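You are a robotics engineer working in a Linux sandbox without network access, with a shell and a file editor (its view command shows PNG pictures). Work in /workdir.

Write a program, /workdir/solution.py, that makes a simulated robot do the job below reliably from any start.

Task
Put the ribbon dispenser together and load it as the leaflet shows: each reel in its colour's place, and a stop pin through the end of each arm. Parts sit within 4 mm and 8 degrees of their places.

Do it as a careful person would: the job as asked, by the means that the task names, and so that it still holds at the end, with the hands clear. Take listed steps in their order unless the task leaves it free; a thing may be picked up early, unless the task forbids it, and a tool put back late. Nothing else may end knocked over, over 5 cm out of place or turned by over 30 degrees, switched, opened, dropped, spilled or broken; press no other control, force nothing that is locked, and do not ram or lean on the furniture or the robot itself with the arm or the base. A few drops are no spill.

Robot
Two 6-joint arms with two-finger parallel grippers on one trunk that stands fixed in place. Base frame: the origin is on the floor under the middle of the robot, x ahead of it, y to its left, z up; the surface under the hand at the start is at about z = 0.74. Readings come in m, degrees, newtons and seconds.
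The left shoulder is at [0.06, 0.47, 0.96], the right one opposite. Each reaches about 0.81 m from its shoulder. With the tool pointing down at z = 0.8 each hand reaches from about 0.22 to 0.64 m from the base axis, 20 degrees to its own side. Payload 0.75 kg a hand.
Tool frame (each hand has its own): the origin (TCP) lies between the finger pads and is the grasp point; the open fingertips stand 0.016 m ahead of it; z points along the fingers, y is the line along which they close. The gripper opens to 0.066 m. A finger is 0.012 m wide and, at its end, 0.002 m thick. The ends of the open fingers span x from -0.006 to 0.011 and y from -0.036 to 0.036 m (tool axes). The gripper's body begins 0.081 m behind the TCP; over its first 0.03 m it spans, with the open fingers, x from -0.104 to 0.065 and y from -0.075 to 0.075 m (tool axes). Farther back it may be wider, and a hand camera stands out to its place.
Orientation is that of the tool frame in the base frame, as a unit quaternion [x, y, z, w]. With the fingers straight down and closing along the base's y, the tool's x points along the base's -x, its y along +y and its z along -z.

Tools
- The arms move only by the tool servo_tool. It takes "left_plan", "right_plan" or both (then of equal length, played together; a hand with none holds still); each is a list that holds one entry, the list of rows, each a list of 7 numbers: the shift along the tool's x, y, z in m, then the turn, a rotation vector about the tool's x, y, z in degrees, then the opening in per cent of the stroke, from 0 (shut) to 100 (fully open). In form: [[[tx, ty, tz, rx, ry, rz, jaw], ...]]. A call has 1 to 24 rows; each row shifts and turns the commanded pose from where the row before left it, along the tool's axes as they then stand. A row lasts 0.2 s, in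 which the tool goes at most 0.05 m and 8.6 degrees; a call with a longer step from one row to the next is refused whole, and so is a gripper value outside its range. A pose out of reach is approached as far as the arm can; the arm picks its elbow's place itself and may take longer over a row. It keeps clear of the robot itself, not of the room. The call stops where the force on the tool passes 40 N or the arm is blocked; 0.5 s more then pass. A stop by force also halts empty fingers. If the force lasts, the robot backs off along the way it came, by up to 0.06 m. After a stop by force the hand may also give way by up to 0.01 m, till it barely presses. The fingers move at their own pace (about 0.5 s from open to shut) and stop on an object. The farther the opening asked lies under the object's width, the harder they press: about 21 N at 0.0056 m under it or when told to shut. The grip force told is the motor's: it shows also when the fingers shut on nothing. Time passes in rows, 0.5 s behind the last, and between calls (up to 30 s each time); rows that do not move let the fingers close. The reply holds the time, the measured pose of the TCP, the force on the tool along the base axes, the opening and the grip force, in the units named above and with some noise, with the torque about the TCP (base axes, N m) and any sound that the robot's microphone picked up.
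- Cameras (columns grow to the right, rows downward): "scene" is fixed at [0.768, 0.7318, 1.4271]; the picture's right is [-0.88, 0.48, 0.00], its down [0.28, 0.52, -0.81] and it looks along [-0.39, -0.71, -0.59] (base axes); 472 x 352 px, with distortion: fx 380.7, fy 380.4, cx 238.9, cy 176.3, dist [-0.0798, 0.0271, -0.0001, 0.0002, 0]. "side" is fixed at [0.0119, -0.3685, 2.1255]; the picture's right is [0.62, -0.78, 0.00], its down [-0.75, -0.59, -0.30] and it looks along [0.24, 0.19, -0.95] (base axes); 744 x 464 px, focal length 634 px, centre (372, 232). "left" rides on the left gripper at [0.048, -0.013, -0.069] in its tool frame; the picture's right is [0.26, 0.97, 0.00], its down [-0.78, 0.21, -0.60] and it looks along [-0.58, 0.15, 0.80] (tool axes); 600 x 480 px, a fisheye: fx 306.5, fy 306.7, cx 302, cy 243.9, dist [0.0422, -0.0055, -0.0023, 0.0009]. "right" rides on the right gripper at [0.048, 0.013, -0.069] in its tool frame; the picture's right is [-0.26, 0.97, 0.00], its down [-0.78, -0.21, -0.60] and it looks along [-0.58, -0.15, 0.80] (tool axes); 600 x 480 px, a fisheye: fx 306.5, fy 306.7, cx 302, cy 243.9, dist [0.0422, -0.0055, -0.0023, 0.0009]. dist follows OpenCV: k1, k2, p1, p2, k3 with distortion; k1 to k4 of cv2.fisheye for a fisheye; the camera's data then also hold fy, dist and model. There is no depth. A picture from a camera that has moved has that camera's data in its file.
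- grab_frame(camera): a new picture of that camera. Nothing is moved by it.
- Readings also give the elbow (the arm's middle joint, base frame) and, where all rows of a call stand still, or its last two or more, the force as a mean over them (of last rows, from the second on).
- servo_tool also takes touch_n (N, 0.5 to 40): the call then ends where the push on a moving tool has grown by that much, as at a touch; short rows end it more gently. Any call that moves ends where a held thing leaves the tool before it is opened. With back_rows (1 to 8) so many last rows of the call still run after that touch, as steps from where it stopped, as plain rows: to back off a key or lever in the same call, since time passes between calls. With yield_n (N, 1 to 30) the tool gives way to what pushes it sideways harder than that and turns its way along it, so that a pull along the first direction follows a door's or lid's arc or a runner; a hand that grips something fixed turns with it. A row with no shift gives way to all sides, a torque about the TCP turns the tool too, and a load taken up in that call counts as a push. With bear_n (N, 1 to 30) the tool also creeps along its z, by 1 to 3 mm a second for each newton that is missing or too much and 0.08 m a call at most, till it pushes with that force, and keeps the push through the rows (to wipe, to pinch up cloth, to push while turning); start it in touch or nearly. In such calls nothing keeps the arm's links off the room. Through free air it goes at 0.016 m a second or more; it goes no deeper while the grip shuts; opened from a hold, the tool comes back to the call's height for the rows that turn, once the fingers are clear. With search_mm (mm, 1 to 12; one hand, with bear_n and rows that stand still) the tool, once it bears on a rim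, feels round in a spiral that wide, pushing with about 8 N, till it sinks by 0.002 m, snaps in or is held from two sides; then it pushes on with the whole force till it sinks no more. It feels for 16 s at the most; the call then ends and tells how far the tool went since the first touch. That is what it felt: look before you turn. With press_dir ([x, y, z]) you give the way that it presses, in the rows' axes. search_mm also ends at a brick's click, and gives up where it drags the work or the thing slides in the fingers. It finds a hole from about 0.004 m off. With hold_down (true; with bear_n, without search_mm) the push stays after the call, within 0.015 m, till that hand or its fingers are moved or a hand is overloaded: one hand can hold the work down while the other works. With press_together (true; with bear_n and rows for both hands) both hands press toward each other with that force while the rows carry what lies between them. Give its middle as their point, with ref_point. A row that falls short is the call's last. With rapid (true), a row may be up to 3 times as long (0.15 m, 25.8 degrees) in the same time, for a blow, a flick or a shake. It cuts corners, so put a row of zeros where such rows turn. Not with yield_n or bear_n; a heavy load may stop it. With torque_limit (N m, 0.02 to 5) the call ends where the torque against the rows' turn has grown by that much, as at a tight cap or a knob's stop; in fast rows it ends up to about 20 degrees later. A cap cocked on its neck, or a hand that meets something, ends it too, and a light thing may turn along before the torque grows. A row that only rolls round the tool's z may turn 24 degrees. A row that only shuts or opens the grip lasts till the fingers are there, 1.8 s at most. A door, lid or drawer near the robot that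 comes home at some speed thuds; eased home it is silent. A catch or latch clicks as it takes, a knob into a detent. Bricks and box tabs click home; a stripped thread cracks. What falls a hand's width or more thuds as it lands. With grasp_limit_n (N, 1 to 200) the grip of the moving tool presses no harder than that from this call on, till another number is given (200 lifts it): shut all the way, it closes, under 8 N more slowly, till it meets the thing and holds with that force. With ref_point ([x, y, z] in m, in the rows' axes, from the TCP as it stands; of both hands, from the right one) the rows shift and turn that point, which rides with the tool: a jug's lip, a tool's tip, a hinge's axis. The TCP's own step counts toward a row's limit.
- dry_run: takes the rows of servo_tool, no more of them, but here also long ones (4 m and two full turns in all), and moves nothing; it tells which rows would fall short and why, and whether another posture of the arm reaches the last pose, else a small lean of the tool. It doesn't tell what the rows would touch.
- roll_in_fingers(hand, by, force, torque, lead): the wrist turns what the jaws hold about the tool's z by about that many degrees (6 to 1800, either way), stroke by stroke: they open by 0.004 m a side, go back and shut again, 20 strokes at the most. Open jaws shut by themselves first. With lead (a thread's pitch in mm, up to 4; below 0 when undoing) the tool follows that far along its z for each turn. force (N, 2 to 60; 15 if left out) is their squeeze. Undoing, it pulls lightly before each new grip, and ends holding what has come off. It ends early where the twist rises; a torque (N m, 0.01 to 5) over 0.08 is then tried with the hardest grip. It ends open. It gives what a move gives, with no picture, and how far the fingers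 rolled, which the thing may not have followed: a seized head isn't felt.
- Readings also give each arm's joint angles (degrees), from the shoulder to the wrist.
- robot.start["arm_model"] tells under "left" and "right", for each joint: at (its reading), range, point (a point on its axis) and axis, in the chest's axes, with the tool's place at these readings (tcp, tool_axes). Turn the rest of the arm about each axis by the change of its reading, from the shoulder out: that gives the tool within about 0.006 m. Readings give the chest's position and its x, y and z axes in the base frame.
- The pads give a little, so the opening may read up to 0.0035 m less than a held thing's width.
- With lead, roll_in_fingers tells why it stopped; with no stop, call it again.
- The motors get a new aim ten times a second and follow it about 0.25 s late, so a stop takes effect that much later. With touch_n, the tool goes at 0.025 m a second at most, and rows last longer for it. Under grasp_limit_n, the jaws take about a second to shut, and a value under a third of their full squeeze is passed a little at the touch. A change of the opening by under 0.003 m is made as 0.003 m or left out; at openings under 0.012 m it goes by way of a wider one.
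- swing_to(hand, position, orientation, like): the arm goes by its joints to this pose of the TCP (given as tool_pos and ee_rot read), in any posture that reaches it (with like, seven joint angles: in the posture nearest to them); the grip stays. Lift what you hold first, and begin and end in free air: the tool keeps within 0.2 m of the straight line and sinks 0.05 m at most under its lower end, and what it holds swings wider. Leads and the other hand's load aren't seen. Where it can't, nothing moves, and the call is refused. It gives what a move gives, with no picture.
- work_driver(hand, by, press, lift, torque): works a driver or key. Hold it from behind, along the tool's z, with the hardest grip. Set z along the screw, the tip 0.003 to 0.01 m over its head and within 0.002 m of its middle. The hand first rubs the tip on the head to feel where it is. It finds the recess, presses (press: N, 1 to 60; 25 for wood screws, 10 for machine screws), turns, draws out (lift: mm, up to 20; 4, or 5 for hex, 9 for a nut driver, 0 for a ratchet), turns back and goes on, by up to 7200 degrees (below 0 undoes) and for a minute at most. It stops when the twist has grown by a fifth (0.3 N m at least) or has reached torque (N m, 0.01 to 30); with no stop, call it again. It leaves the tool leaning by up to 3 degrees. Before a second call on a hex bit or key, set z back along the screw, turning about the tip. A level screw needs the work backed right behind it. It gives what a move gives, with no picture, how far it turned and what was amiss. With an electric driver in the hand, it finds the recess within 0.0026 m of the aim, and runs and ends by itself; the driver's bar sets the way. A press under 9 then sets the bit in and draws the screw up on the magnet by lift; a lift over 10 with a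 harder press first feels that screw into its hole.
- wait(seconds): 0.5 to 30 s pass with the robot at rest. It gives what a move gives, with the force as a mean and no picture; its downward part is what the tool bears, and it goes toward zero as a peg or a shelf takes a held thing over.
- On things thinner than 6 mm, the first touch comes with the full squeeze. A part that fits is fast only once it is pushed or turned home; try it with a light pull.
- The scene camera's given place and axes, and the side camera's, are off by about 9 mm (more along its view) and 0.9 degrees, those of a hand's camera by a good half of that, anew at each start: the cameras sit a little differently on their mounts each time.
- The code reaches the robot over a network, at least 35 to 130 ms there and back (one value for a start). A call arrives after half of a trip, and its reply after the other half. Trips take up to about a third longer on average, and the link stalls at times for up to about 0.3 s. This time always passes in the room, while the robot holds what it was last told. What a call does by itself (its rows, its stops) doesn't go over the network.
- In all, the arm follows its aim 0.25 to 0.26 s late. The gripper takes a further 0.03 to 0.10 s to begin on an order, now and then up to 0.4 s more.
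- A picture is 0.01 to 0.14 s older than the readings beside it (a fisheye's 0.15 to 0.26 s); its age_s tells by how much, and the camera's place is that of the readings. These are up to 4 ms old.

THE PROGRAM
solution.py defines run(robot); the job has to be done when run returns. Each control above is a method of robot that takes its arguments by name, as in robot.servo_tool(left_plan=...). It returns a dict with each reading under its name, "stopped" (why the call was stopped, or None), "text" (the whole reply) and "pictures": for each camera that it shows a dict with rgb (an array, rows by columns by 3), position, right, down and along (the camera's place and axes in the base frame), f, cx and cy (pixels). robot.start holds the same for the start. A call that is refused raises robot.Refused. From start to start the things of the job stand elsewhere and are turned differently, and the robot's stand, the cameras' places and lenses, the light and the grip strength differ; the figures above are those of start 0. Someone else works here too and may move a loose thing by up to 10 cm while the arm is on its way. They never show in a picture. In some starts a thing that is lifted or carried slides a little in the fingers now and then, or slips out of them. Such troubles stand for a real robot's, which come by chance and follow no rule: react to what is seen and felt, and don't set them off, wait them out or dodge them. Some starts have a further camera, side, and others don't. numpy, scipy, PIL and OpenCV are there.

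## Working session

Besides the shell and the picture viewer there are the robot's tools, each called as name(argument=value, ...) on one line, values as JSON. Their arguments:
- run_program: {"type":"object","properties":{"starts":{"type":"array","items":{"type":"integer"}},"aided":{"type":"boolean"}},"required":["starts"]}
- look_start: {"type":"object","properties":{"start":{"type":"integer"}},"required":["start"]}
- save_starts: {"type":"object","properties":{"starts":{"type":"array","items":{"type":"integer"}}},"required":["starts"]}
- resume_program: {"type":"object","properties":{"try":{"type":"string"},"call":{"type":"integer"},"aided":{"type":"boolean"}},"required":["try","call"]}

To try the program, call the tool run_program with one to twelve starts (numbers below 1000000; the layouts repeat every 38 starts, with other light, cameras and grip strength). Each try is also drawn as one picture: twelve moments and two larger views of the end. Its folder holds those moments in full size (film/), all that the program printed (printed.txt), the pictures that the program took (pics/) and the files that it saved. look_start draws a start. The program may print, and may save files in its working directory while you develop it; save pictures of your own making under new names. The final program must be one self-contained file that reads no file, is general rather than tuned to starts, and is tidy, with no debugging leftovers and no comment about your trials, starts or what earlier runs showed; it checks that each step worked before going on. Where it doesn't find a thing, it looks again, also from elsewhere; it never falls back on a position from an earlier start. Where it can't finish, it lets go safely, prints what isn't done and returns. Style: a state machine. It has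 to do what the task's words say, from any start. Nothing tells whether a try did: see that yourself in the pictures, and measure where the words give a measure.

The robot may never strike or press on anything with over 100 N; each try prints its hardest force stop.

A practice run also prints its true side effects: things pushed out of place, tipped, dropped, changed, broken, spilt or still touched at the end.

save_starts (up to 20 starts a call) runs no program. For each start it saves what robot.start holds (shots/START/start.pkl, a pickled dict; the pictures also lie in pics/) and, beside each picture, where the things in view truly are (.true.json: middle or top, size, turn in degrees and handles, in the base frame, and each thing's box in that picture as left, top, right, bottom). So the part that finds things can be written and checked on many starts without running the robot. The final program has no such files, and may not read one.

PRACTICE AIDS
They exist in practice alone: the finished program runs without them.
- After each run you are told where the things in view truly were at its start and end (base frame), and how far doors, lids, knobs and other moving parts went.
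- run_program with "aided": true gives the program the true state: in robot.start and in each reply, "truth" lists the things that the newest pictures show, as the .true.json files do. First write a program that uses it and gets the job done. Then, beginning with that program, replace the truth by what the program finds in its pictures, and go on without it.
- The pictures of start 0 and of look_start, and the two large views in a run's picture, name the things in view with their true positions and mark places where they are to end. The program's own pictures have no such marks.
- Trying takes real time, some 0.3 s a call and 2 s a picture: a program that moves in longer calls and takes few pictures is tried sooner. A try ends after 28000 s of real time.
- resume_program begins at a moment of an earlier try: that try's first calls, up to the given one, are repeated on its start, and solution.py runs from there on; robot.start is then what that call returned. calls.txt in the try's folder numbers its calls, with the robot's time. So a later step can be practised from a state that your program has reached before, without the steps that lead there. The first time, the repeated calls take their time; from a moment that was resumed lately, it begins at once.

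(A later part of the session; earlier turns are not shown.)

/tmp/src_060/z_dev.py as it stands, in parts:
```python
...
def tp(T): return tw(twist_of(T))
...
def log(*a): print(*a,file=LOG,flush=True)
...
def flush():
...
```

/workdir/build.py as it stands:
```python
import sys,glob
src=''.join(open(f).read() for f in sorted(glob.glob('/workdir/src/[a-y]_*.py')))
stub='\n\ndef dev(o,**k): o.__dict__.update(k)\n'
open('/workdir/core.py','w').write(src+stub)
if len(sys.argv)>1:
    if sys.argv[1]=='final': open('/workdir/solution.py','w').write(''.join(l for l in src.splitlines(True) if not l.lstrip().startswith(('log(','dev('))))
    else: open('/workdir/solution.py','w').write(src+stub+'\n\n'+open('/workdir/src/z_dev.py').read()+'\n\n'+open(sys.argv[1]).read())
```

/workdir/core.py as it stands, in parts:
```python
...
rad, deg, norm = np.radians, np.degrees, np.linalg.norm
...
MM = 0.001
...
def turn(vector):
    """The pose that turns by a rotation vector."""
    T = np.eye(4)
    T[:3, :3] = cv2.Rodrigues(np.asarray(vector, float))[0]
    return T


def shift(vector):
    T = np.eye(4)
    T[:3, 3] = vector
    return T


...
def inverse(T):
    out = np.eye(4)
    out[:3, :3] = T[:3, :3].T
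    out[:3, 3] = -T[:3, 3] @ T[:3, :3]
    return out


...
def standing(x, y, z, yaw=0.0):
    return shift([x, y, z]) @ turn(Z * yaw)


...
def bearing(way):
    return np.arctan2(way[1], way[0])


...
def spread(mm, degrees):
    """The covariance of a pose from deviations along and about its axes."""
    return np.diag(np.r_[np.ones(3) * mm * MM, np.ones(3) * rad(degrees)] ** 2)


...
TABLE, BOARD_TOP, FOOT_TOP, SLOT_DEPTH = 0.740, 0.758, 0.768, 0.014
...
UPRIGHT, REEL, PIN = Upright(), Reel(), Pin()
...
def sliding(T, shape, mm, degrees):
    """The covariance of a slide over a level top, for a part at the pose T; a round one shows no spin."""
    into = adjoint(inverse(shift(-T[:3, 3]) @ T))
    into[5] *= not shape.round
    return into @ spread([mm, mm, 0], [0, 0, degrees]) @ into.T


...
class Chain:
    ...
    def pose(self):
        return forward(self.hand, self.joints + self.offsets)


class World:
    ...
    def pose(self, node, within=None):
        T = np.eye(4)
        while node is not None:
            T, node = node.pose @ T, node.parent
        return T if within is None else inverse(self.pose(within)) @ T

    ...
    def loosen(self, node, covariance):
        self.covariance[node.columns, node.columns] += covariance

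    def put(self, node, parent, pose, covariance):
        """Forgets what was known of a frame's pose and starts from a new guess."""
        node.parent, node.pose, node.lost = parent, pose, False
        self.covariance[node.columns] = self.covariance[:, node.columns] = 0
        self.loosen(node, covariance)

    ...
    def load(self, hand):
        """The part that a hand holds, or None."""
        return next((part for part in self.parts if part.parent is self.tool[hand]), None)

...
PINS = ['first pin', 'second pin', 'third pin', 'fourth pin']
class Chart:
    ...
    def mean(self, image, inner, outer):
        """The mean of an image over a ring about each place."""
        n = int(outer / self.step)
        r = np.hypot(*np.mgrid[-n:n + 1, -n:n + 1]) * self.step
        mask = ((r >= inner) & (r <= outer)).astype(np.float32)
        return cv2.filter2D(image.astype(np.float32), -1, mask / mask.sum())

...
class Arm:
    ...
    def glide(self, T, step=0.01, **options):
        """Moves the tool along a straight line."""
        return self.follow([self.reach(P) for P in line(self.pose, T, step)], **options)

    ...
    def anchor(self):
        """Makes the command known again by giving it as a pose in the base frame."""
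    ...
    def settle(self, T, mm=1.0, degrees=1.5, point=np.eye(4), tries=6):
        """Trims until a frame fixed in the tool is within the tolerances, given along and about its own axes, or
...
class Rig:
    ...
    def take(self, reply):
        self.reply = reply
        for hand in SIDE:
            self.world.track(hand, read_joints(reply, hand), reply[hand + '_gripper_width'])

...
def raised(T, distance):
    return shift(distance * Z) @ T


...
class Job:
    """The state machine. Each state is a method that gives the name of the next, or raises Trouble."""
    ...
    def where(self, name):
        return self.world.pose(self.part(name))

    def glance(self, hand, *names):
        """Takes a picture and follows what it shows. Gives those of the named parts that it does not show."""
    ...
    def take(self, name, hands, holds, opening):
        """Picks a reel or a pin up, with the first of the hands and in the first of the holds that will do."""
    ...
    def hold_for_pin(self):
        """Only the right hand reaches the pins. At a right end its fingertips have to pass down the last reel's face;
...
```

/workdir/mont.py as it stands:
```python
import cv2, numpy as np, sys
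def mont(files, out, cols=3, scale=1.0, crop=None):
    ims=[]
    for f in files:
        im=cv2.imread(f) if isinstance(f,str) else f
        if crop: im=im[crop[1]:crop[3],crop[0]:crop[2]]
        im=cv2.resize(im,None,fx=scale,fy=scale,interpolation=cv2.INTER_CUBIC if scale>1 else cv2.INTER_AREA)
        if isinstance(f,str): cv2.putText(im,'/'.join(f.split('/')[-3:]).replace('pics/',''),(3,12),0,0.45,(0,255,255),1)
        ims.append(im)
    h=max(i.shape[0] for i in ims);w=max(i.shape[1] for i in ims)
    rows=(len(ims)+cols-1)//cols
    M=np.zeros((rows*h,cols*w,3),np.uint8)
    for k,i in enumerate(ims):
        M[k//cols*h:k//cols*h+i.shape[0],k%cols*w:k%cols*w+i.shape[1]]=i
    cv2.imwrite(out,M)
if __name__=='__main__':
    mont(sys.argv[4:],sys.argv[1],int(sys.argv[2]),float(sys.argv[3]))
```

resume_program(try="067_start2017", call=242, aided=true)

```text
start 2017: the program ran to its end; ended at 412 s after 30 calls; force stops 0; side effects: none; picture: runs/071_start2017/film.png
truly, at the start (base frame, m): dispenser foot middle [0.454, 0.007, 0.754], turned -118.0 degrees; dispenser upright middle [0.502, 0.342, 0.81], turned -90.0 degrees; ribbon reel middle [0.392, 0.428, 0.77], turned -90.0 degrees; ribbon reel middle [0.307, -0.371, 0.77], turned -90.0 degrees; ribbon reel middle [0.344, 0.348, 0.77], turned -140.0 degrees; ribbon reel middle [0.391, -0.371, 0.771], turned -90.0 degrees; ribbon reel middle [0.308, 0.256, 0.77], turned -90.0 degrees; ribbon reel middle [0.307, -0.199, 0.77], turned -90.0 degrees; ribbon reel middle [0.308, 0.428, 0.77], turned -90.0 degrees; ribbon reel middle [0.392, 0.256, 0.77], turned -90.0 degrees; ribbon reel middle [0.331, -0.283, 0.77], turned -29.0 degrees; ribbon reel middle [0.391,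 -0.199, 0.77], turned -90.0 degrees; stop pin middle [0.53, -0.21, 0.761], turned -90.0 degrees; stop pin middle [0.53, -0.26, 0.761], turned -90.0 degrees; stop pin middle [0.53, -0.31, 0.761], turned -90.0 degrees; stop pin middle [0.53, -0.36, 0.761], turned -90.0 degrees
truly, at the end (base frame, m): dispenser foot middle [0.358, 0.006, 0.754], turned -94.0 degrees; dispenser upright middle [0.358, 0.006, 0.814], turned -94.0 degrees; ribbon reel middle [0.392, 0.428, 0.77], turned -90.0 degrees; ribbon reel middle [0.309, -0.371, 0.77], turned -90.0 degrees; ribbon reel middle [0.344, 0.348, 0.77], turned -140.0 degrees; ribbon reel middle [0.393, -0.37, 0.77], turned -90.0 degrees; ribbon reel middle [0.308, 0.256, 0.77], turned -90.0 degrees; ribbon reel middle [0.308, -0.199, 0.77], turned -90.0 degrees; ribbon reel middle [0.409, 0.025, 0.855], turned 176.0 degrees; ribbon reel middle [0.411, 0.05, 0.855], turned 176.0 degrees; ribbon reel middle [0.407, -0.019, 0.855], turned -3.0 degrees; ribbon reel middle [0.405, -0.044, 0.855], turned -3.0 degrees; stop pin middle [0.531, -0.208, 0.761], turned -89.0 degrees; stop pin middle [0.531, -0.258, 0.761], turned -89.0 degrees; stop pin middle [0.531, -0.308, 0.761], turned -90.0 degrees; stop pin middle [0.532, -0.357, 0.761], turned -87.0 degrees
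```

```bash
cd /workdir && cut -c1-300 runs/071_start2017/log.txt
```

```text
start 393.2 [0.5245, -0.3509, 0.7851] [-3.5, -2.6, 2.5] 0.0295 0.1
shut 394.2 [0.5256, -0.3504, 0.7847] [-4.0, -1.6, 2.5] 0.0108 33.2 [([0.531, -0.359, 0.761], 1)]
  wait 395.3 [0.5256, -0.3505, 0.7846] [-4.1, -1.7, 3.0] 0.0108 33.3 [([0.531, -0.359, 0.761], 1)]
shut 397.3 [0.5254, -0.3501, 0.7846] [-4.0, -3.0, 2.4] 0.0112 33.0 [([0.531, -0.359, 0.761], 2)]
  wait 398.4 [0.5255, -0.3501, 0.7846] [-4.8, -1.5, 1.3] 0.0112 32.5 [([0.531, -0.359, 0.761], 2)]
shut 400.4 [0.5259, -0.3504, 0.785] [-3.3, -3.1, 2.0] 0.0112 33.0 [([0.531, -0.359, 0.761], 0)]
  wait 401.5 [0.526, -0.3504, 0.785] [-4.1, -2.9, 3.0] 0.0112 33.2 [([0.531, -0.359, 0.761], 0)]
shut 403.2 [0.5257, -0.3499, 0.7847] [-3.9, -1.4, 1.0] 0.0112 32.4 [([0.531, -0.359, 0.761], 2)]
  wait 404.4 [0.5257, -0.3499, 0.7846] [-3.1, -2.7, 2.1] 0.0112 33.8 [([0.531, -0.359, 0.761], 2)]
shut 406.3 [0.5272, -0.3499, 0.7854] [-0.8, -0.5, 0.8] 0.0112 32.5 [([0.532, -0.358, 0.761], 2)]
  wait 407.5 [0.5271, -0.3498, 0.7853] [0.1, -1.1, 1.3] 0.0112 33.1 [([0.532, -0.358, 0.761], 2)]
shut 409.4 [0.5274, -0.3491, 0.785] [0.0, -0.2, 1.2] 0.0112 33.3 [([0.533, -0.357, 0.761], 2)]
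  wait 410.5 [0.5274, -0.349, 0.785] [-0.7, -0.8, 1.1] 0.0112 32.9 [([0.532, -0.357, 0.761], 1)]
```

```bash
cd /workdir && cat > exp_k.py <<'E'
def run(robot):
    N=[0]
    def snap(tag,r):
        pic=robot.grab_frame(camera='right'); N[0]+=1
        cv2.imwrite(f'j_{N[0]}.jpg',cv2.resize(pic['pictures']['right']['rgb'][::-1,::-1,::-1],None,fx=2,fy=2,interpolation=cv2.INTER_CUBIC))
        log(N[0],tag,r['time'],r['right_tool_pos'],r['right_contact_force'],r['right_gripper_width'],r['right_gripper_force'],[(t['centre'],t['tilt']) for t in pic['truth'] if 'pin' in t['name']][-2:],r['stopped'])
    def grip(w,f): return robot.servo_tool(right_plan=[[[0,0,0,0,0,0,w]]],grasp_limit_n=f)
    r=robot.start; log('start',r['time'],r['right_tool_pos'],r['right_contact_force'],r['right_gripper_width'],r['right_gripper_force'])
    snap('open',grip(45.5,200)); snap('  wait',robot.wait(seconds=0.5))
    snap('shut 4',grip(0,4)); snap('  wait',robot.wait(seconds=1))
    R=Rotation.from_quat(r['right_ee_rot']).as_matrix(); up=R.T@Z
    for k in range(4):
        snap('lift',robot.servo_tool(right_plan=[[[*(up*0.004).tolist(),0,0,0,0]]*2],grasp_limit_n=4))
E
python3 build.py exp_k.py && python3 -c "import solution" && echo ok
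```

```text
ok
```

resume_program(try="067_start2017", call=243, aided=true)

```text
start 2017: the program ran to its end; ended at 404 s after 16 calls; force stops 0; side effects: none; picture: runs/072_start2017/film.png
truly, at the start (base frame, m): dispenser foot middle [0.454, 0.007, 0.754], turned -118.0 degrees; dispenser upright middle [0.502, 0.342, 0.81], turned -90.0 degrees; ribbon reel middle [0.392, 0.428, 0.77], turned -90.0 degrees; ribbon reel middle [0.307, -0.371, 0.77], turned -90.0 degrees; ribbon reel middle [0.344, 0.348, 0.77], turned -140.0 degrees; ribbon reel middle [0.391, -0.371, 0.771], turned -90.0 degrees; ribbon reel middle [0.308, 0.256, 0.77], turned -90.0 degrees; ribbon reel middle [0.307, -0.199, 0.77], turned -90.0 degrees; ribbon reel middle [0.308, 0.428, 0.77], turned -90.0 degrees; ribbon reel middle [0.392, 0.256, 0.77], turned -90.0 degrees; ribbon reel middle [0.331, -0.283, 0.77], turned -29.0 degrees; ribbon reel middle [0.391, -0.199, 0.77], turned -90.0 degrees; stop pin middle [0.53, -0.21, 0.761], turned -90.0 degrees; stop pin middle [0.53, -0.26, 0.761], turned -90.0 degrees; stop pin middle [0.53, -0.31, 0.761], turned -90.0 degrees; stop pin middle [0.53, -0.36, 0.761], turned -90.0 degrees
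truly, at the end (base frame, m): dispenser foot middle [0.358, 0.006, 0.754], turned -94.0 degrees; dispenser upright middle [0.358, 0.006, 0.814], turned -94.0 degrees; ribbon reel middle [0.392, 0.428, 0.77], turned -90.0 degrees; ribbon reel middle [0.352, -0.382, 0.77], turned -80.0 degrees; ribbon reel middle [0.344, 0.348, 0.77], turned -140.0 degrees; ribbon reel middle [0.429, -0.367, 0.77], turned -75.0 degrees; ribbon reel middle [0.308, 0.256, 0.77], turned -90.0 degrees; ribbon reel middle [0.318, -0.211, 0.77], turned -86.0 degrees; ribbon reel middle [0.409, 0.025, 0.855], turned 176.0 degrees; ribbon reel middle [0.411, 0.05, 0.855], turned 176.0 degrees; ribbon reel middle [0.407, -0.019, 0.855], turned -3.0 degrees; ribbon reel middle [0.405, -0.044, 0.855], turned -3.0 degrees; stop pin middle [0.54, -0.216, 0.761], turned -98.0 degrees; stop pin middle [0.541, -0.266, 0.761], turned -74.0 degrees; stop pin middle [0.541, -0.316, 0.761], turned -77.0 degrees; stop pin middle [0.54, -0.364, 0.761], turned -96.0 degrees
```

```bash
cd /workdir && cut -c1-300 runs/072_start2017/log.txt; python3 - <<'E'
import cv2
from mont import mont
d='/workdir/runs/072_start2017/'
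ims=[cv2.imread(d+f'j_{t}.jpg')[300:800,350:850].copy() for t in range(1,9)]
mont(ims,'/workdir/v/a.png',4,0.75)
E
```

```text
start 394.2 [0.5249, -0.3489, 0.7825] [-1.3, -0.2, -0.7] 0.0122 32.5
1 open 395.2 [0.525, -0.3489, 0.7833] [-4.0, -2.2, 0.1] 0.0299 0.1 [([0.532, -0.307, 0.761], 0), ([0.531, -0.355, 0.761], 11)] None
2   wait 396.3 [0.5252, -0.3488, 0.7834] [-3.1, -1.6, 0.5] 0.0299 0.0 [([0.532, -0.307, 0.761], 0), ([0.531, -0.355, 0.761], 11)] None
3 shut 4 398.5 [0.5253, -0.3475, 0.7825] [-3.4, -2.5, -0.6] 0.0126 8.0 [([0.535, -0.311, 0.761], 1), ([0.533, -0.358, 0.761], 10)] None
4   wait 400.1 [0.5244, -0.3464, 0.7823] [-0.2, -0.4, 0.4] 0.0 0.1 [([0.541, -0.316, 0.761], 0), ([0.436, -0.292, 0.749], 0)] None
5 lift 401.2 [0.5229, -0.347, 0.7824] [3.8, 1.3, -4.1] 0.0 0.0 [([0.541, -0.316, 0.761], 0), ([0.436, -0.292, 0.749], 0)] None
6 lift 402.2 [0.5228, -0.347, 0.7894] [1.6, 2.7, -4.3] 0.0 0.1 [([0.541, -0.316, 0.761], 0), ([0.54, -0.363, 0.762], 10)] None
7 lift 403.2 [0.5226, -0.3472, 0.7978] [0.9, 0.7, -3.4] 0.0 0.1 [([0.541, -0.316, 0.761], 0), ([0.54, -0.363, 0.761], 11)] None
8 lift 404.2 [0.5223, -0.3476, 0.8052] [2.4, 1.5, -3.7] 0.0 0.1 [([0.541, -0.316, 0.761], 0), ([0.54, -0.364, 0.761], 16)] None
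```

View /workdir/v/a.png

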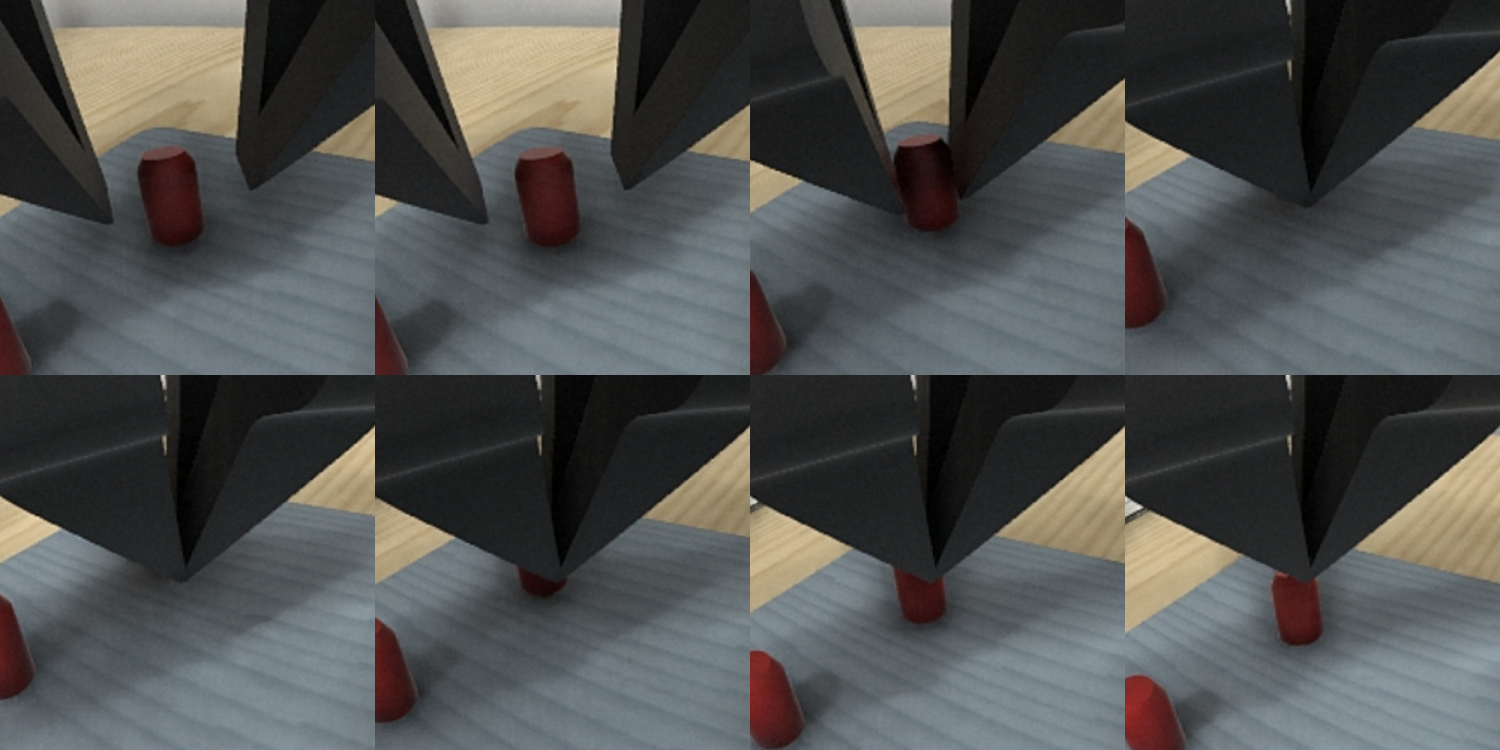

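```bash
cd /workdir && cat > exp_j.py <<'E'
FORCE=200; COUNT=240
def run(robot):
    job=load(robot); arm=job.arms['right']; hold=job.hold_for_pin(); rnd=np.random.default_rng(1); n=0
    class Stop(Exception): pass
    got={}
    def c(self,hand,part,h):
        got['T']=inverse(self.world.pose(part))@arm.pose; raise Stop
    Job.close_on=c
    for name in PINS:
        part=job.part(name)
        job.world.loosen(part,sliding(part.pose,PIN,5,0.1))
        try: job.take(name,['right'],[hold],0.03)
        except Stop: pass
        except Trouble as t: log('EXP trouble',t); continue
        spin=turn(Z*rad(round(deg(bearing(got['T'][:3,2])-bearing(hold[:3,2]))/10)*10)); wedged=False
        while not wedged and n<COUNT:
            arm.glide(raised(arm.pose,0.04))
            job.world.loosen(part,sliding(part.pose,PIN,4,0.1))
            if job.glance('right',name): log('EXP unseen'); break
            arm.glide(raised(job.where(name)@spin@hold,0.02))
            for k in range(10):
                off=rnd.uniform(-1,1,3)*[1.5,2,1.5]
                arm.glide(job.where(name)@spin@shift(off*MM)@hold,step=0.005)
                p0=arm.pose; r=inverse(job.where(name)@spin)@p0@inverse(hold)
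                arm.grip(0,FORCE); w=arm.width
                if FORCE<200: arm.grip(0,200)
                p1=arm.pose; n+=1; d=tp(inverse(p0)@p1)[:3]; tilt=''
                w2=arm.width
                arm.grip(0.03)
                if w2>0.0114 or w2<0.01 or abs(d[0])>1.8:
                    pic=job.rig.robot.grab_frame(camera='right'); tilt=[t['tilt'] for t in pic['truth'] if 'pin' in t['name']]
                log('EXP',n,name,tp(r)[:3],'w',w,w2,'moved',d,tilt)
                if sum(x>6 for x in tilt)>got.get('n',0): got['n']=got.get('n',0)+1; wedged=True; log('EXP WEDGED'); break
        if n>=COUNT: break
    flush()
E
python3 build.py exp_j.py && python3 -c "import solution" && echo ok
```

```text
ok
```

resume_program(try="067_start2017", call=236, aided=true)

```text
start 2017: the program ran to its end; ended at 1198 s after 859 calls; force stops 0; side effects: none; picture: runs/073_start2017/film.png
truly, at the start (base frame, m): dispenser foot middle [0.454, 0.007, 0.754], turned -118.0 degrees; dispenser upright middle [0.502, 0.342, 0.81], turned -90.0 degrees; ribbon reel middle [0.392, 0.428, 0.77], turned -90.0 degrees; ribbon reel middle [0.307, -0.371, 0.77], turned -90.0 degrees; ribbon reel middle [0.344, 0.348, 0.77], turned -140.0 degrees; ribbon reel middle [0.391, -0.371, 0.771], turned -90.0 degrees; ribbon reel middle [0.308, 0.256, 0.77], turned -90.0 degrees; ribbon reel middle [0.307, -0.199, 0.77], turned -90.0 degrees; ribbon reel middle [0.308, 0.428, 0.77], turned -90.0 degrees; ribbon reel middle [0.392, 0.256, 0.77], turned -90.0 degrees; ribbon reel middle [0.331, -0.283, 0.77], turned -29.0 degrees; ribbon reel middle [0.391, -0.199, 0.77], turned -90.0 degrees; stop pin middle [0.53, -0.21, 0.761], turned -90.0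 degrees; stop pin middle [0.53, -0.26, 0.761], turned -90.0 degrees; stop pin middle [0.53, -0.31, 0.761], turned -90.0 degrees; stop pin middle [0.53, -0.36, 0.761], turned -90.0 degrees
truly, at the end (base frame, m): dispenser foot middle [0.358, 0.006, 0.754], turned -94.0 degrees; dispenser upright middle [0.358, 0.006, 0.814], turned -94.0 degrees; ribbon reel middle [0.392, 0.428, 0.77], turned -90.0 degrees; ribbon reel middle [0.332, -0.377, 0.77], turned -90.0 degrees; ribbon reel middle [0.344, 0.348, 0.77], turned -140.0 degrees; ribbon reel middle [0.411, -0.373, 0.77], turned -90.0 degrees; ribbon reel middle [0.308, 0.256, 0.77], turned -90.0 degrees; ribbon reel middle [0.352, -0.213, 0.77], turned -94.0 degrees; ribbon reel middle [0.409, 0.025, 0.855], turned 176.0 degrees; ribbon reel middle [0.411, 0.05, 0.855], turned 176.0 degrees; ribbon reel middle [0.407, -0.019, 0.855], turned -3.0 degrees; ribbon reel middle [0.405, -0.044, 0.855], turned -3.0 degrees; stop pin middle [0.541, -0.245, 0.761], turned -99.0 degrees; stop pin middle [0.56, -0.276, 0.761], turned -70.0 degrees; stop pin middle [0.557, -0.325, 0.761], turned -80.0 degrees; stop pin middle [0.555, -0.375, 0.761], turned -143.0 degrees
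```

```bash
cd /workdir && grep -c EXP runs/073_start2017/log.txt; grep "EXP" runs/073_start2017/log.txt | grep -v "\] $" | cut -c1-200 | head -40
```

```text
247
EXP 15 first pin [ 0.36 -1.2   0.07] w 0.0115 0.0115 moved [-1.8  -0.82 -2.37] [0, 0, 0, 4]
EXP 16 first pin [0.97 0.23 2.75] w 0.0 0.0 moved [-0.17  3.8  -2.21] [0, 0, 0, 7]
EXP WEDGED
EXP 26 second pin [-2.33  0.16  0.12] w 0.0 0.0 moved [ 1.09  2.86 -2.39] [18, 0, 0, 0]
EXP 114 second pin [-0.79 -1.29 -0.98] w 0.0108 0.0108 moved [ 1.84 -0.05  0.26] [1, 0, 0, 0]
EXP 142 second pin [-0.92 -1.46 -3.24] w 0.0112 0.0112 moved [-2.38  0.9  -1.06] [0, 0, 0, 0]
EXP 198 second pin [-1.13  0.71 -1.01] w 0.0112 0.0112 moved [2.29 0.21 0.35] [1, 0, 0, 0]
EXP 224 second pin [-3.15 -2.33 -3.36] w 0.0112 0.0112 moved [ 2.   -0.52  0.61] [1, 0, 0, 0]
```

```bash
cd /workdir && grep "EXP" runs/073_start2017/log.txt | cut -c1-200 | sed -n 1,60p;  grep "EXP" runs/073_start2017/log.txt | grep -v "pin \[" 
```

```text
EXP 1 first pin [0.72 3.6  0.  ] w 0.0112 0.0112 moved [-0.81  1.14  0.24] 
EXP 2 first pin [ 1.69 -1.88 -2.11] w 0.0108 0.0108 moved [-0.43 -0.15 -1.45] 
EXP 3 first pin [ 1.08 -0.77  0.68] w 0.0108 0.0108 moved [-0.12  0.19  0.53] 
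EXP 4 first pin [-1.08  1.54  1.06] w 0.0112 0.0112 moved [-0.2   1.18 -0.04] 
EXP 5 first pin [-0.06  1.01 -0.52] w 0.0112 0.0112 moved [ 1.03 -1.02  0.59] 
EXP 6 first pin [-0.66 -2.62 -1.63] w 0.0112 0.0112 moved [-0.01  0.48 -1.29] 
EXP 7 first pin [-0.53 -0.14  1.46] w 0.0112 0.0112 moved [-0.09  0.24 -0.28] 
EXP 8 first pin [0.44 0.1  2.89] w 0.0112 0.0112 moved [-0.13 -0.66  0.89] 
EXP 9 first pin [1.56 1.93 0.61] w 0.0112 0.0112 moved [ 0.47 -0.21  0.1 ] 
EXP 10 first pin [-2.33 -1.21  0.23] w 0.0112 0.0112 moved [-0.   -0.25 -0.95] 
EXP 11 first pin [-0.21 -3.43 -1.  ] w 0.0112 0.0112 moved [-0.15  0.98 -0.06] 
EXP 12 first pin [1.1  0.94 2.06] w 0.0112 0.0112 moved [-0.17  0.86 -0.39] 
EXP 13 first pin [-1.11  0.59 -0.27] w 0.0112 0.0112 moved [ 1.27  0.32 -0.47] 
EXP 14 first pin [-1.15  1.54  0.3 ] w 0.0112 0.0112 moved [-0.97  0.33 -0.14] 
EXP 15 first pin [ 0.36 -1.2   0.07] w 0.0115 0.0115 moved [-1.8  -0.82 -2.37] [0, 0, 0, 4]
EXP 16 first pin [0.97 0.23 2.75] w 0.0 0.0 moved [-0.17  3.8  -2.21] [0, 0, 0, 7]
EXP WEDGED
EXP 17 second pin [-1.84  2.92  1.41] w 0.0112 0.0112 moved [-0.6  -0.14  0.42] 
EXP 18 second pin [ 0.62 -2.51 -0.71] w 0.0112 0.0112 moved [ 0.18 -0.48 -0.8 ] 
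EXP 19 second pin [-1.75 -2.87 -0.18] w 0.0112 0.0112 moved [ 0.04  0.58 -0.51] 
EXP 20 second pin [1.08 1.76 1.08] w 0.0108 0.0108 moved [-0.84 -1.27  0.58] 
EXP 21 second pin [-0.55 -3.22 -0.22] w 0.0112 0.0112 moved [-0.7   1.13 -1.65] 
EXP 22 second pin [0.17 2.88 0.32] w 0.0112 0.0112 moved [-0.94  0.24  0.06] 
EXP 23 second pin [-0.7   0.82 -0.61] w 0.0112 0.0112 moved [ 0.14  0.25 -0.74] 
EXP 24 second pin [ 2.81 -0.58  1.78] w 0.0112 0.0112 moved [-0.43  0.51  0.06] 
EXP 25 second pin [ 1.79 -1.21 -0.05] w 0.0108 0.0108 moved [ 0.33  0.45 -0.84] 
EXP 26 second pin [-2.33  0.16  0.12] w 0.0 0.0 moved [ 1.09  2.86 -2.39] [18, 0, 0, 0]
EXP 27 second pin [-0.56  1.23 -2.38] w 0.0112 0.0112 moved [-0.7   1.23  0.25] 
EXP 28 second pin [-3.98  0.43 -5.61] w 0.0112 0.0112 moved [ 0.28  0.3  -0.62] 
EXP 29 second pin [ 0.29 -3.35 -1.99] w 0.0112 0.0112 moved [-1.41  1.42 -0.87] 
EXP 30 second pin [-1.86 -1.18 -1.78] w 0.0112 0.0112 moved [ 0.81 -0.32 -0.03] 
EXP 31 second pin [-2.13 -1.4  -3.3 ] w 0.0112 0.0112 moved [-0.48 -0.02  0.72] 
EXP 32 second pin [-3.7  -1.48 -5.05] w 0.0112 0.0112 moved [ 0.53  0.06 -0.7 ] 
EXP 33 second pin [-2.4   0.66 -2.06] w 0.0112 0.0112 moved [-1.47 -0.33 -0.64] 
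EXP 34 second pin [ 0.16  0.84 -1.76] w 0.0112 0.0112 moved [-0.18 -0.16  0.54] 
EXP 35 second pin [-1.1   0.53 -2.95] w 0.0112 0.0112 moved [ 0.97 -0.24  0.03] 
EXP 36 second pin [-2.72  0.14 -4.28] w 0.0112 0.0112 moved [-1.14 -0.42 -0.27] 
EXP 37 second pin [-1.21 -1.58 -3.54] w 0.0112 0.0112 moved [-0.91  0.89  0.33] 
EXP 38 second pin [-3.37 -2.23 -3.62] w 0.0112 0.0112 moved [ 0.19  1.31 -0.79] 
EXP 39 second pin [-0.   -0.57 -2.99] w 0.0112 0.0112 moved [-0.31 -0.6   0.37] 
EXP 40 second pin [-2.47  1.36 -3.66] w 0.0112 0.0112 moved [ 0.2  -0.31 -0.29] 
EXP 41 second pin [-1.8   0.63 -1.56] w 0.0112 0.0112 moved [-1.08  0.25  0.11] 
EXP 42 second pin [-4.05 -1.05 -4.49] w 0.0112 0.0112 moved [-0.28  0.5  -0.46] 
EXP 43 second pin [-2.8  -1.31 -2.54] w 0.0112 0.0112 moved [-0.98  0.19 -0.32] 
EXP 44 second pin [-1.42 -0.12 -0.45] w 0.0112 0.0112 moved [-0.23 -0.12 -0.14] 
EXP 45 second pin [ 0.03  1.08 -1.38] w 0.0112 0.0112 moved [-0.62 -0.24  0.33] 
EXP 46 second pin [-2.39 -0.94 -3.67] w 0.0112 0.0112 moved [-0.41  0.25 -1.15] 
EXP 47 second pin [-2.54  0.24 -3.93] w 0.0112 0.0112 moved [-0.46  0.29  0.63] 
EXP 48 second pin [-2.38 -2.93 -5.68] w 0.0112 0.0112 moved [ 0.06  0.05 -0.38] 
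EXP 49 second pin [-2.01  1.34 -3.62] w 0.0108 0.0108 moved [-1.16  0.35  0.09] 
EXP 50 second pin [-1.63  0.44 -4.33] w 0.0108 0.0108 moved [-0.08 -0.45 -0.09] 
EXP 51 second pin [-0.88 -0.36 -3.06] w 0.0108 0.0108 moved [-1.07  0.67 -0.19] 
EXP 52 second pin [-1.62 -2.6  -3.21] w 0.0108 0.0108 moved [-0.72 -0.24 -0.47] 
EXP 53 second pin [-2.05  0.92 -1.53] w 0.0108 0.0108 moved [-0.58 -0.62  0.09] 
EXP 54 second pin [ 0.1  -1.1   0.17] w 0.0108 0.0108 moved [-0.7   0.06 -0.15] 
EXP 55 second pin [-0.93  1.74 -2.16] w 0.0108 0.0108 moved [-1.52 -0.11  0.21] 
EXP 56 second pin [-3.7  -0.55 -2.81] w 0.0112 0.0112 moved [-0.24  0.27 -0.44] 
EXP 57 second pin [-2.66  2.41 -0.92] w 0.0112 0.0112 moved [-0.43 -0.42  0.56] 
EXP 58 second pin [-3.74  0.73 -3.01] w 0.0112 0.0112 moved [-0.47 -0.44 -0.05] 
EXP 59 second pin [-2.38 -0.65 -3.2 ] w 0.0112 0.0112 moved [-0.66  0.78  0.43] 
EXP WEDGED
```

```bash
cd /workdir && python3 - <<'E'
import re,numpy as np
np.set_printoptions(suppress=True,precision=1,linewidth=200)
R=[]
for l in open('runs/073_start2017/log.txt'):
    m=re.match(r'EXP (\d+) .*? \[(.*?)\] w (\S+) (\S+) moved \[(.*?)\]',l)
    if m: R.append([int(m[1]),*map(float,m[2].split()),float(m[4])*1000,*map(float,m[5].split())])
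R=np.array(R)
for k in range(0,240,20): print(k,R[k:k+20,1:4].mean(0),R[k:k+20,1:4].std(0),R[k:k+20,4].mean(),R[k:k+20,5:].mean(0))
print(np.histogram(R[:,3],np.arange(-6,5)))
E
grep "view" runs/073_start2017/log.txt | cut -c1-150 | head -12; grep -n -B3 -A6 "EXP 26" runs/073_start2017/log.txt | cut -c1-170
```

```text
0 [-0.1 -0.   0.4] [1.2 1.9 1.3] 10.594999999999999 [-0.2  0.3 -0.4]
20 [-1.2 -0.4 -2.2] [1.7 1.5 1.9] 10.619999999999997 [-0.2  0.4 -0.4]
40 [-2.  -0.  -2.7] [1.1 1.4 1.4] 11.059999999999999 [-0.6  0.1 -0.1]
60 [-1.6 -0.1 -2.5] [1.4 2.  1.9] 11.179999999999998 [-0.1  0.  -0. ]
80 [-1.8 -0.7 -3.3] [1.2 1.3 0.8] 11.199999999999998 [-0.3  0.  -0.3]
100 [-2.1 -0.9 -2.1] [1.5 1.6 1.8] 11.059999999999999 [-0.   0.3 -0.1]
120 [-2.  -0.9 -2.8] [1.4 1.4 1.1] 11.199999999999998 [-0.5  0.4 -0.3]
140 [-2.   0.3 -2.8] [1.4 1.4 1.3] 11.199999999999998 [-0.1  0.4 -0.2]
160 [-2.1 -0.2 -2.5] [1.1 1.3 1.2] 11.199999999999998 [-0.4  0.1 -0.1]
180 [-1.6 -0.2 -2. ] [1.4 1.2 1.2] 11.199999999999998 [-0.2  0.2 -0.1]
200 [-2.1 -0.6 -2. ] [1.1 1.5 1.4] 11.199999999999998 [-0.3  0.1  0.1]
220 [-2.2 -0.3 -2.1] [1.1 1.4 1.2] 11.199999999999998 [-0.   0.3 -0.1]
(array([ 3, 26, 63, 53, 43, 28, 19,  8,  3,  0]), array([-6, -5, -4, -3, -2, -1,  0,  1,  2,  3,  4]))
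  view 240 r first pin:0.83/19/0 third pin:0.82/12/11
  view 246 r first pin:0.84/19/1 third pin:0.85/14/3
  view 280 r first pin:0.80/19/0 first pin:0.80/19/0 third pin:0.83/16/1
  view 305 r second pin:0.84/19/9 fourth pin:0.23/19/2 third pin:0.11/19/0 first pin:0.07/19/1
  view 311 r second pin:0.89/19/0 fourth pin:0.20/19/3 third pin:0.16/19/1 first pin:0.16/20/2
  view 346 r second pin:0.28/19/4 second pin:0.42/19/4 second pin:0.28/19/2 second pin:1.00/19/14 fourth pin:0.15/18/1 third pin:0.11/19/0 first pin:0
  view 380 r second pin:0.76/17/0 second pin:0.76/17/0 fourth pin:0.10/19/0 third pin:0.08/19/2 first pin:0.00/19/0
  view 414 r second pin:0.88/17/0 fourth pin:0.09/19/2 third pin:0.09/19/0 first pin:0.03/19/0
  view 448 r second pin:0.86/19/0 fourth pin:0.12/19/1 third pin:0.15/19/0 first pin:0.05/19/0
  view 482 r second pin:0.94/18/0 fourth pin:0.11/19/0 third pin:0.10/19/0 first pin:0.03/19/0
  view 516 r second pin:0.92/18/0 fourth pin:0.11/19/0 third pin:0.08/19/1 first pin:0.03/19/0
  view 550 r second pin:0.92/18/0 fourth pin:0.09/19/1 third pin:0.05/19/1 first pin:0.00/19/0
127-   [340] 487.4 servo r n=1  p=[0.5345, -0.2075, 0.7849] F=[3.1, 1.6, -3.0] w=0.0299  
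128-   [341] 488.8 servo r n=1 {'grasp_limit_n': 200} p=[0.5327, -0.2043, 0.7863] F=[1.0, 0.0, -0.3] w=0.0 {'stopped in row 1 (right hand)': 'the held thing left the tool
129-   [342] 489.8 servo r n=1 {'grasp_limit_n': 200} p=[0.5318, -0.204, 0.7856] F=[0.0, 0.6, -0.6] w=0.0299  
130:EXP 26 second pin [-2.33  0.16  0.12] w 0.0 0.0 moved [ 1.09  2.86 -2.39] [18, 0, 0, 0]
131-   [344] 491.4 servo r n=5  p=[0.5314, -0.2039, 0.8226] F=[0.2, 0.1, -4.4] w=0.0299  
132-  view 346 r second pin:0.28/19/4 second pin:0.42/19/4 second pin:0.28/19/2 second pin:1.00/19/14 fourth pin:0.15/18/1 third pin:0.11/19/0 first pin:0.24/21/9
133-   [347] 495.0 servo r n=6  p=[0.5448, -0.2586, 0.802] F=[4.6, 3.6, -3.5] w=0.0299  
134-   [348] 496.4 servo r n=4  p=[0.5467, -0.2562, 0.7828] F=[-4.3, -2.9, 2.7] w=0.0299  
135-   [349] 497.3 servo r n=1 {'grasp_limit_n': 200} p=[0.5476, -0.2551, 0.7829] F=[-2.7, -2.0, 3.0] w=0.0112  
136-   [350] 498.2 servo r n=1 {'grasp_limit_n': 200} p=[0.5474, -0.2552, 0.783] F=[-3.9, -3.2, 1.8] w=0.0302  
```

```bash
cd /workdir && cat > exp_j.py <<'E'
FORCE=200; COUNT=320; LOW,HIGH=[-2,-1,-2.2],[2,1,1.8]
def run(robot):
    job=load(robot); arm=job.arms['right']; hold=job.hold_for_pin(); rnd=np.random.default_rng(2); n=0
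    class Stop(Exception): pass
    got={}
    def c(self,hand,part,h):
        got['T']=inverse(self.world.pose(part))@arm.pose; raise Stop
    Job.close_on=c
    def pins():
        pic=job.rig.robot.grab_frame(camera='right'); return sorted([(t['centre'],t['tilt']) for t in pic['truth'] if 'pin' in t['name']],key=lambda t:t[0][1])
    bias=None
    for idx in range(4):
        name='first pin'; part=job.part(name)
        for other in PINS[1:]: job.scene.named[other].lost=True
        def reset():
            arm.opening=0.03; arm.glide(raised(arm.pose,0.04),free=False); arm.anchor(); P=pins()
            here=job.where(name)[:3,3]; c,t=min(P,key=lambda p:norm(np.array(p[0])[:2]+bias-here[:2]))
            job.world.put(part,None,standing(*(np.array(c[:2])+bias),BOARD_TOP),spread([1.5,1.5,0.5],0.3))
            arm.glide(raised(job.where(name)@spin@hold,0.05)); job.glance('right',name)
            arm.glide(raised(job.where(name)@spin@hold,0.02)); return t
        if bias is None:
            try: job.take(name,['right'],[hold],0.03)
            except Stop: pass
            bias=job.where(name)[:2,3]-pins()[0][0][:2]; log('EXP bias',bias)
            spin=turn(Z*rad(round(deg(bearing(got['T'][:3,2])-bearing(hold[:3,2]))/10)*10))
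        else:
            arm.glide(raised(arm.pose,0.04),free=False)
            job.world.put(part,None,shift(0.05*Y)@job.where(name),spread([1.5,1.5,0.5],0.3)); arm.glide(raised(job.where(name)@spin@hold,0.02))
        def close(off,force):
            T=job.where(name)@spin@shift(np.array(off)*MM)@hold
            arm.glide(T,step=0.005)
            try: arm.settle(T,mm=1.0,degrees=3,tries=3)
            except Trouble: pass
            p0=arm.pose; r=inverse(job.where(name)@spin)@p0@inverse(hold)
            arm.grip(0,force); w=arm.width
            if force<200: arm.grip(0,200)
            d=tp(inverse(p0)@arm.pose)[:3]; w2=arm.width
            arm.grip(0.03); return tp(r)[:3],w,w2,d
        stuck=False
        while not stuck and n<COUNT:
            reset()
            for k in range(12):
                r,w,w2,d=close(rnd.uniform(LOW,HIGH),FORCE); n+=1; tilt=''
                if w2>0.0114 or w2<0.01 or norm(d)>2.6: tilt=reset()
                log('EXP',n,name,r,'w',w,w2,'moved',d,tilt)
                if tilt and tilt>3:
                    log('EXP WEDGED')
                    for dz in (-4,-6,-6):
                        out=close([0,0,dz],200); tilt=reset(); log('EXP   deep',*out,tilt)
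                        if tilt<=3: break
                    else: stuck=True
                    break
        if n>=COUNT: break
    flush()
E
python3 build.py exp_j.py && python3 -c "import solution" && echo ok; cat > tj.py <<'E'
import re,sys,numpy as np
np.set_printoptions(suppress=True,precision=1,linewidth=200)
R=[]; L=[l for l in open(f'runs/{sys.argv[1]}/log.txt') if l.startswith('EXP')]
for i,l in enumerate(L):
    m=re.match(r'EXP (\d+) .*? \[(.*?)\] w (\S+) (\S+) moved \[(.*?)\] ?(\d*)',l)
    if m:
        R.append([int(m[1]),*map(float,m[2].split()),float(m[4])*1000,*map(float,m[5].split()),int(m[6] or -1)])
        if m[6]: print(l.rstrip())
    else: print(l.rstrip())
R=np.array(R); print(len(R),R[:,1:4].mean(0),R[:,1:4].std(0)); print(np.histogram(R[:,3],np.arange(-6,5)))
E
```

```text
ok
```

resume_program(try="067_start2017", call=236, aided=true)

```text
start 2017: the program ran to its end; ended at 1799 s after 1533 calls; force stops 0; side effects: none; picture: runs/074_start2017/film.png
truly, at the start (base frame, m): dispenser foot middle [0.454, 0.007, 0.754], turned -118.0 degrees; dispenser upright middle [0.502, 0.342, 0.81], turned -90.0 degrees; ribbon reel middle [0.392, 0.428, 0.77], turned -90.0 degrees; ribbon reel middle [0.307, -0.371, 0.77], turned -90.0 degrees; ribbon reel middle [0.344, 0.348, 0.77], turned -140.0 degrees; ribbon reel middle [0.391, -0.371, 0.771], turned -90.0 degrees; ribbon reel middle [0.308, 0.256, 0.77], turned -90.0 degrees; ribbon reel middle [0.307, -0.199, 0.77], turned -90.0 degrees; ribbon reel middle [0.308, 0.428, 0.77], turned -90.0 degrees; ribbon reel middle [0.392, 0.256, 0.77], turned -90.0 degrees; ribbon reel middle [0.331, -0.283, 0.77], turned -29.0 degrees; ribbon reel middle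 [0.391, -0.199, 0.77], turned -90.0 degrees; stop pin middle [0.53, -0.21, 0.761], turned -90.0 degrees; stop pin middle [0.53, -0.26, 0.761], turned -90.0 degrees; stop pin middle [0.53, -0.31, 0.761], turned -90.0 degrees; stop pin middle [0.53, -0.36, 0.761], turned -90.0 degrees
truly, at the end (base frame, m): dispenser foot middle [0.358, 0.006, 0.754], turned -94.0 degrees; dispenser upright middle [0.358, 0.006, 0.814], turned -94.0 degrees; ribbon reel middle [0.392, 0.428, 0.77], turned -90.0 degrees; ribbon reel middle [0.335, -0.379, 0.77], turned -83.0 degrees; ribbon reel middle [0.344, 0.348, 0.77], turned -140.0 degrees; ribbon reel middle [0.409, -0.373, 0.77], turned -90.0 degrees; ribbon reel middle [0.308, 0.256, 0.77], turned -90.0 degrees; ribbon reel middle [0.332, -0.205, 0.77], turned -99.0 degrees; ribbon reel middle [0.409, 0.025, 0.855], turned 176.0 degrees; ribbon reel middle [0.411, 0.05, 0.855], turned 176.0 degrees; ribbon reel middle [0.407, -0.019, 0.855], turned -3.0 degrees; ribbon reel middle [0.405, -0.044, 0.855], turned -3.0 degrees; stop pin middle [0.545, -0.221, 0.761], turned -110.0 degrees; stop pin middle [0.544, -0.271, 0.761], turned -84.0 degrees; stop pin middle [0.541, -0.321, 0.761], turned -90.0 degrees; stop pin middle [0.533, -0.363, 0.761], turned -31.0 degrees
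```

```bash
cd /workdir && python3 tj.py 074_start2017
```

```text
EXP bias [-0.   -0.01]
EXP 161 first pin [0.7  0.38 1.81] w 0.0 0.0 moved [-5.21  4.84 -6.83] 0
EXP 245 first pin [1.05 1.19 0.83] w 0.0108 0.0108 moved [-2.52 -1.93  0.5 ] 0
EXP 302 first pin [-1.27  0.   -0.74] w 0.0119 0.0119 moved [-1.94 -1.26  0.51] 0
EXP 324 first pin [-0.58 -2.12  1.03] w 0.0115 0.0115 moved [ 0.3   1.93 -1.01] 21
EXP WEDGED
EXP   deep [-0.32  0.43 -3.71] 0.0119 0.0119 [1.51 0.06 0.91] 3
324 [ 0.   0.  -0.1] [1.3 0.8 1.3]
(array([ 0,  0,  0, 19, 69, 72, 81, 71, 12,  0]), array([-6, -5, -4, -3, -2, -1,  0,  1,  2,  3,  4]))
```

```bash
cd /workdir && sed -i 's/^FORCE=.*/FORCE=5; COUNT=480; LOW,HIGH=[-2,-1,-0.6],[2,1,2.0]/' exp_j.py && python3 build.py exp_j.py && python3 -c "import solution" && echo ok
```

```text
ok
```

resume_program(try="067_start2017", call=236, aided=true)

```text
start 2017: the program ran to its end; ended at 3738 s after 2981 calls; force stops 0; side effects: none; picture: runs/075_start2017/film.png
truly, at the start (base frame, m): dispenser foot middle [0.454, 0.007, 0.754], turned -118.0 degrees; dispenser upright middle [0.502, 0.342, 0.81], turned -90.0 degrees; ribbon reel middle [0.392, 0.428, 0.77], turned -90.0 degrees; ribbon reel middle [0.307, -0.371, 0.77], turned -90.0 degrees; ribbon reel middle [0.344, 0.348, 0.77], turned -140.0 degrees; ribbon reel middle [0.391, -0.371, 0.771], turned -90.0 degrees; ribbon reel middle [0.308, 0.256, 0.77], turned -90.0 degrees; ribbon reel middle [0.307, -0.199, 0.77], turned -90.0 degrees; ribbon reel middle [0.308, 0.428, 0.77], turned -90.0 degrees; ribbon reel middle [0.392, 0.256, 0.77], turned -90.0 degrees; ribbon reel middle [0.331, -0.283, 0.77], turned -29.0 degrees; ribbon reel middle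 [0.391, -0.199, 0.77], turned -90.0 degrees; stop pin middle [0.53, -0.21, 0.761], turned -90.0 degrees; stop pin middle [0.53, -0.26, 0.761], turned -90.0 degrees; stop pin middle [0.53, -0.31, 0.761], turned -90.0 degrees; stop pin middle [0.53, -0.36, 0.761], turned -90.0 degrees
truly, at the end (base frame, m): dispenser foot middle [0.358, 0.006, 0.754], turned -94.0 degrees; dispenser upright middle [0.358, 0.006, 0.814], turned -94.0 degrees; ribbon reel middle [0.392, 0.428, 0.77], turned -90.0 degrees; ribbon reel middle [0.341, -0.384, 0.77], turned -81.0 degrees; ribbon reel middle [0.344, 0.348, 0.77], turned -140.0 degrees; ribbon reel middle [0.419, -0.375, 0.77], turned -77.0 degrees; ribbon reel middle [0.308, 0.256, 0.77], turned -90.0 degrees; ribbon reel middle [0.319, -0.218, 0.77], turned -80.0 degrees; ribbon reel middle [0.409, 0.025, 0.855], turned 176.0 degrees; ribbon reel middle [0.411, 0.05, 0.855], turned 176.0 degrees; ribbon reel middle [0.407, -0.019, 0.855], turned -3.0 degrees; ribbon reel middle [0.405, -0.044, 0.855], turned -3.0 degrees; stop pin middle [0.543, -0.222, 0.761], turned -82.0 degrees; stop pin middle [0.544, -0.271, 0.761], turned -77.0 degrees; stop pin middle [0.544, -0.322, 0.761], turned -78.0 degrees; stop pin middle [0.545, -0.371, 0.761], turned -79.0 degrees
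```

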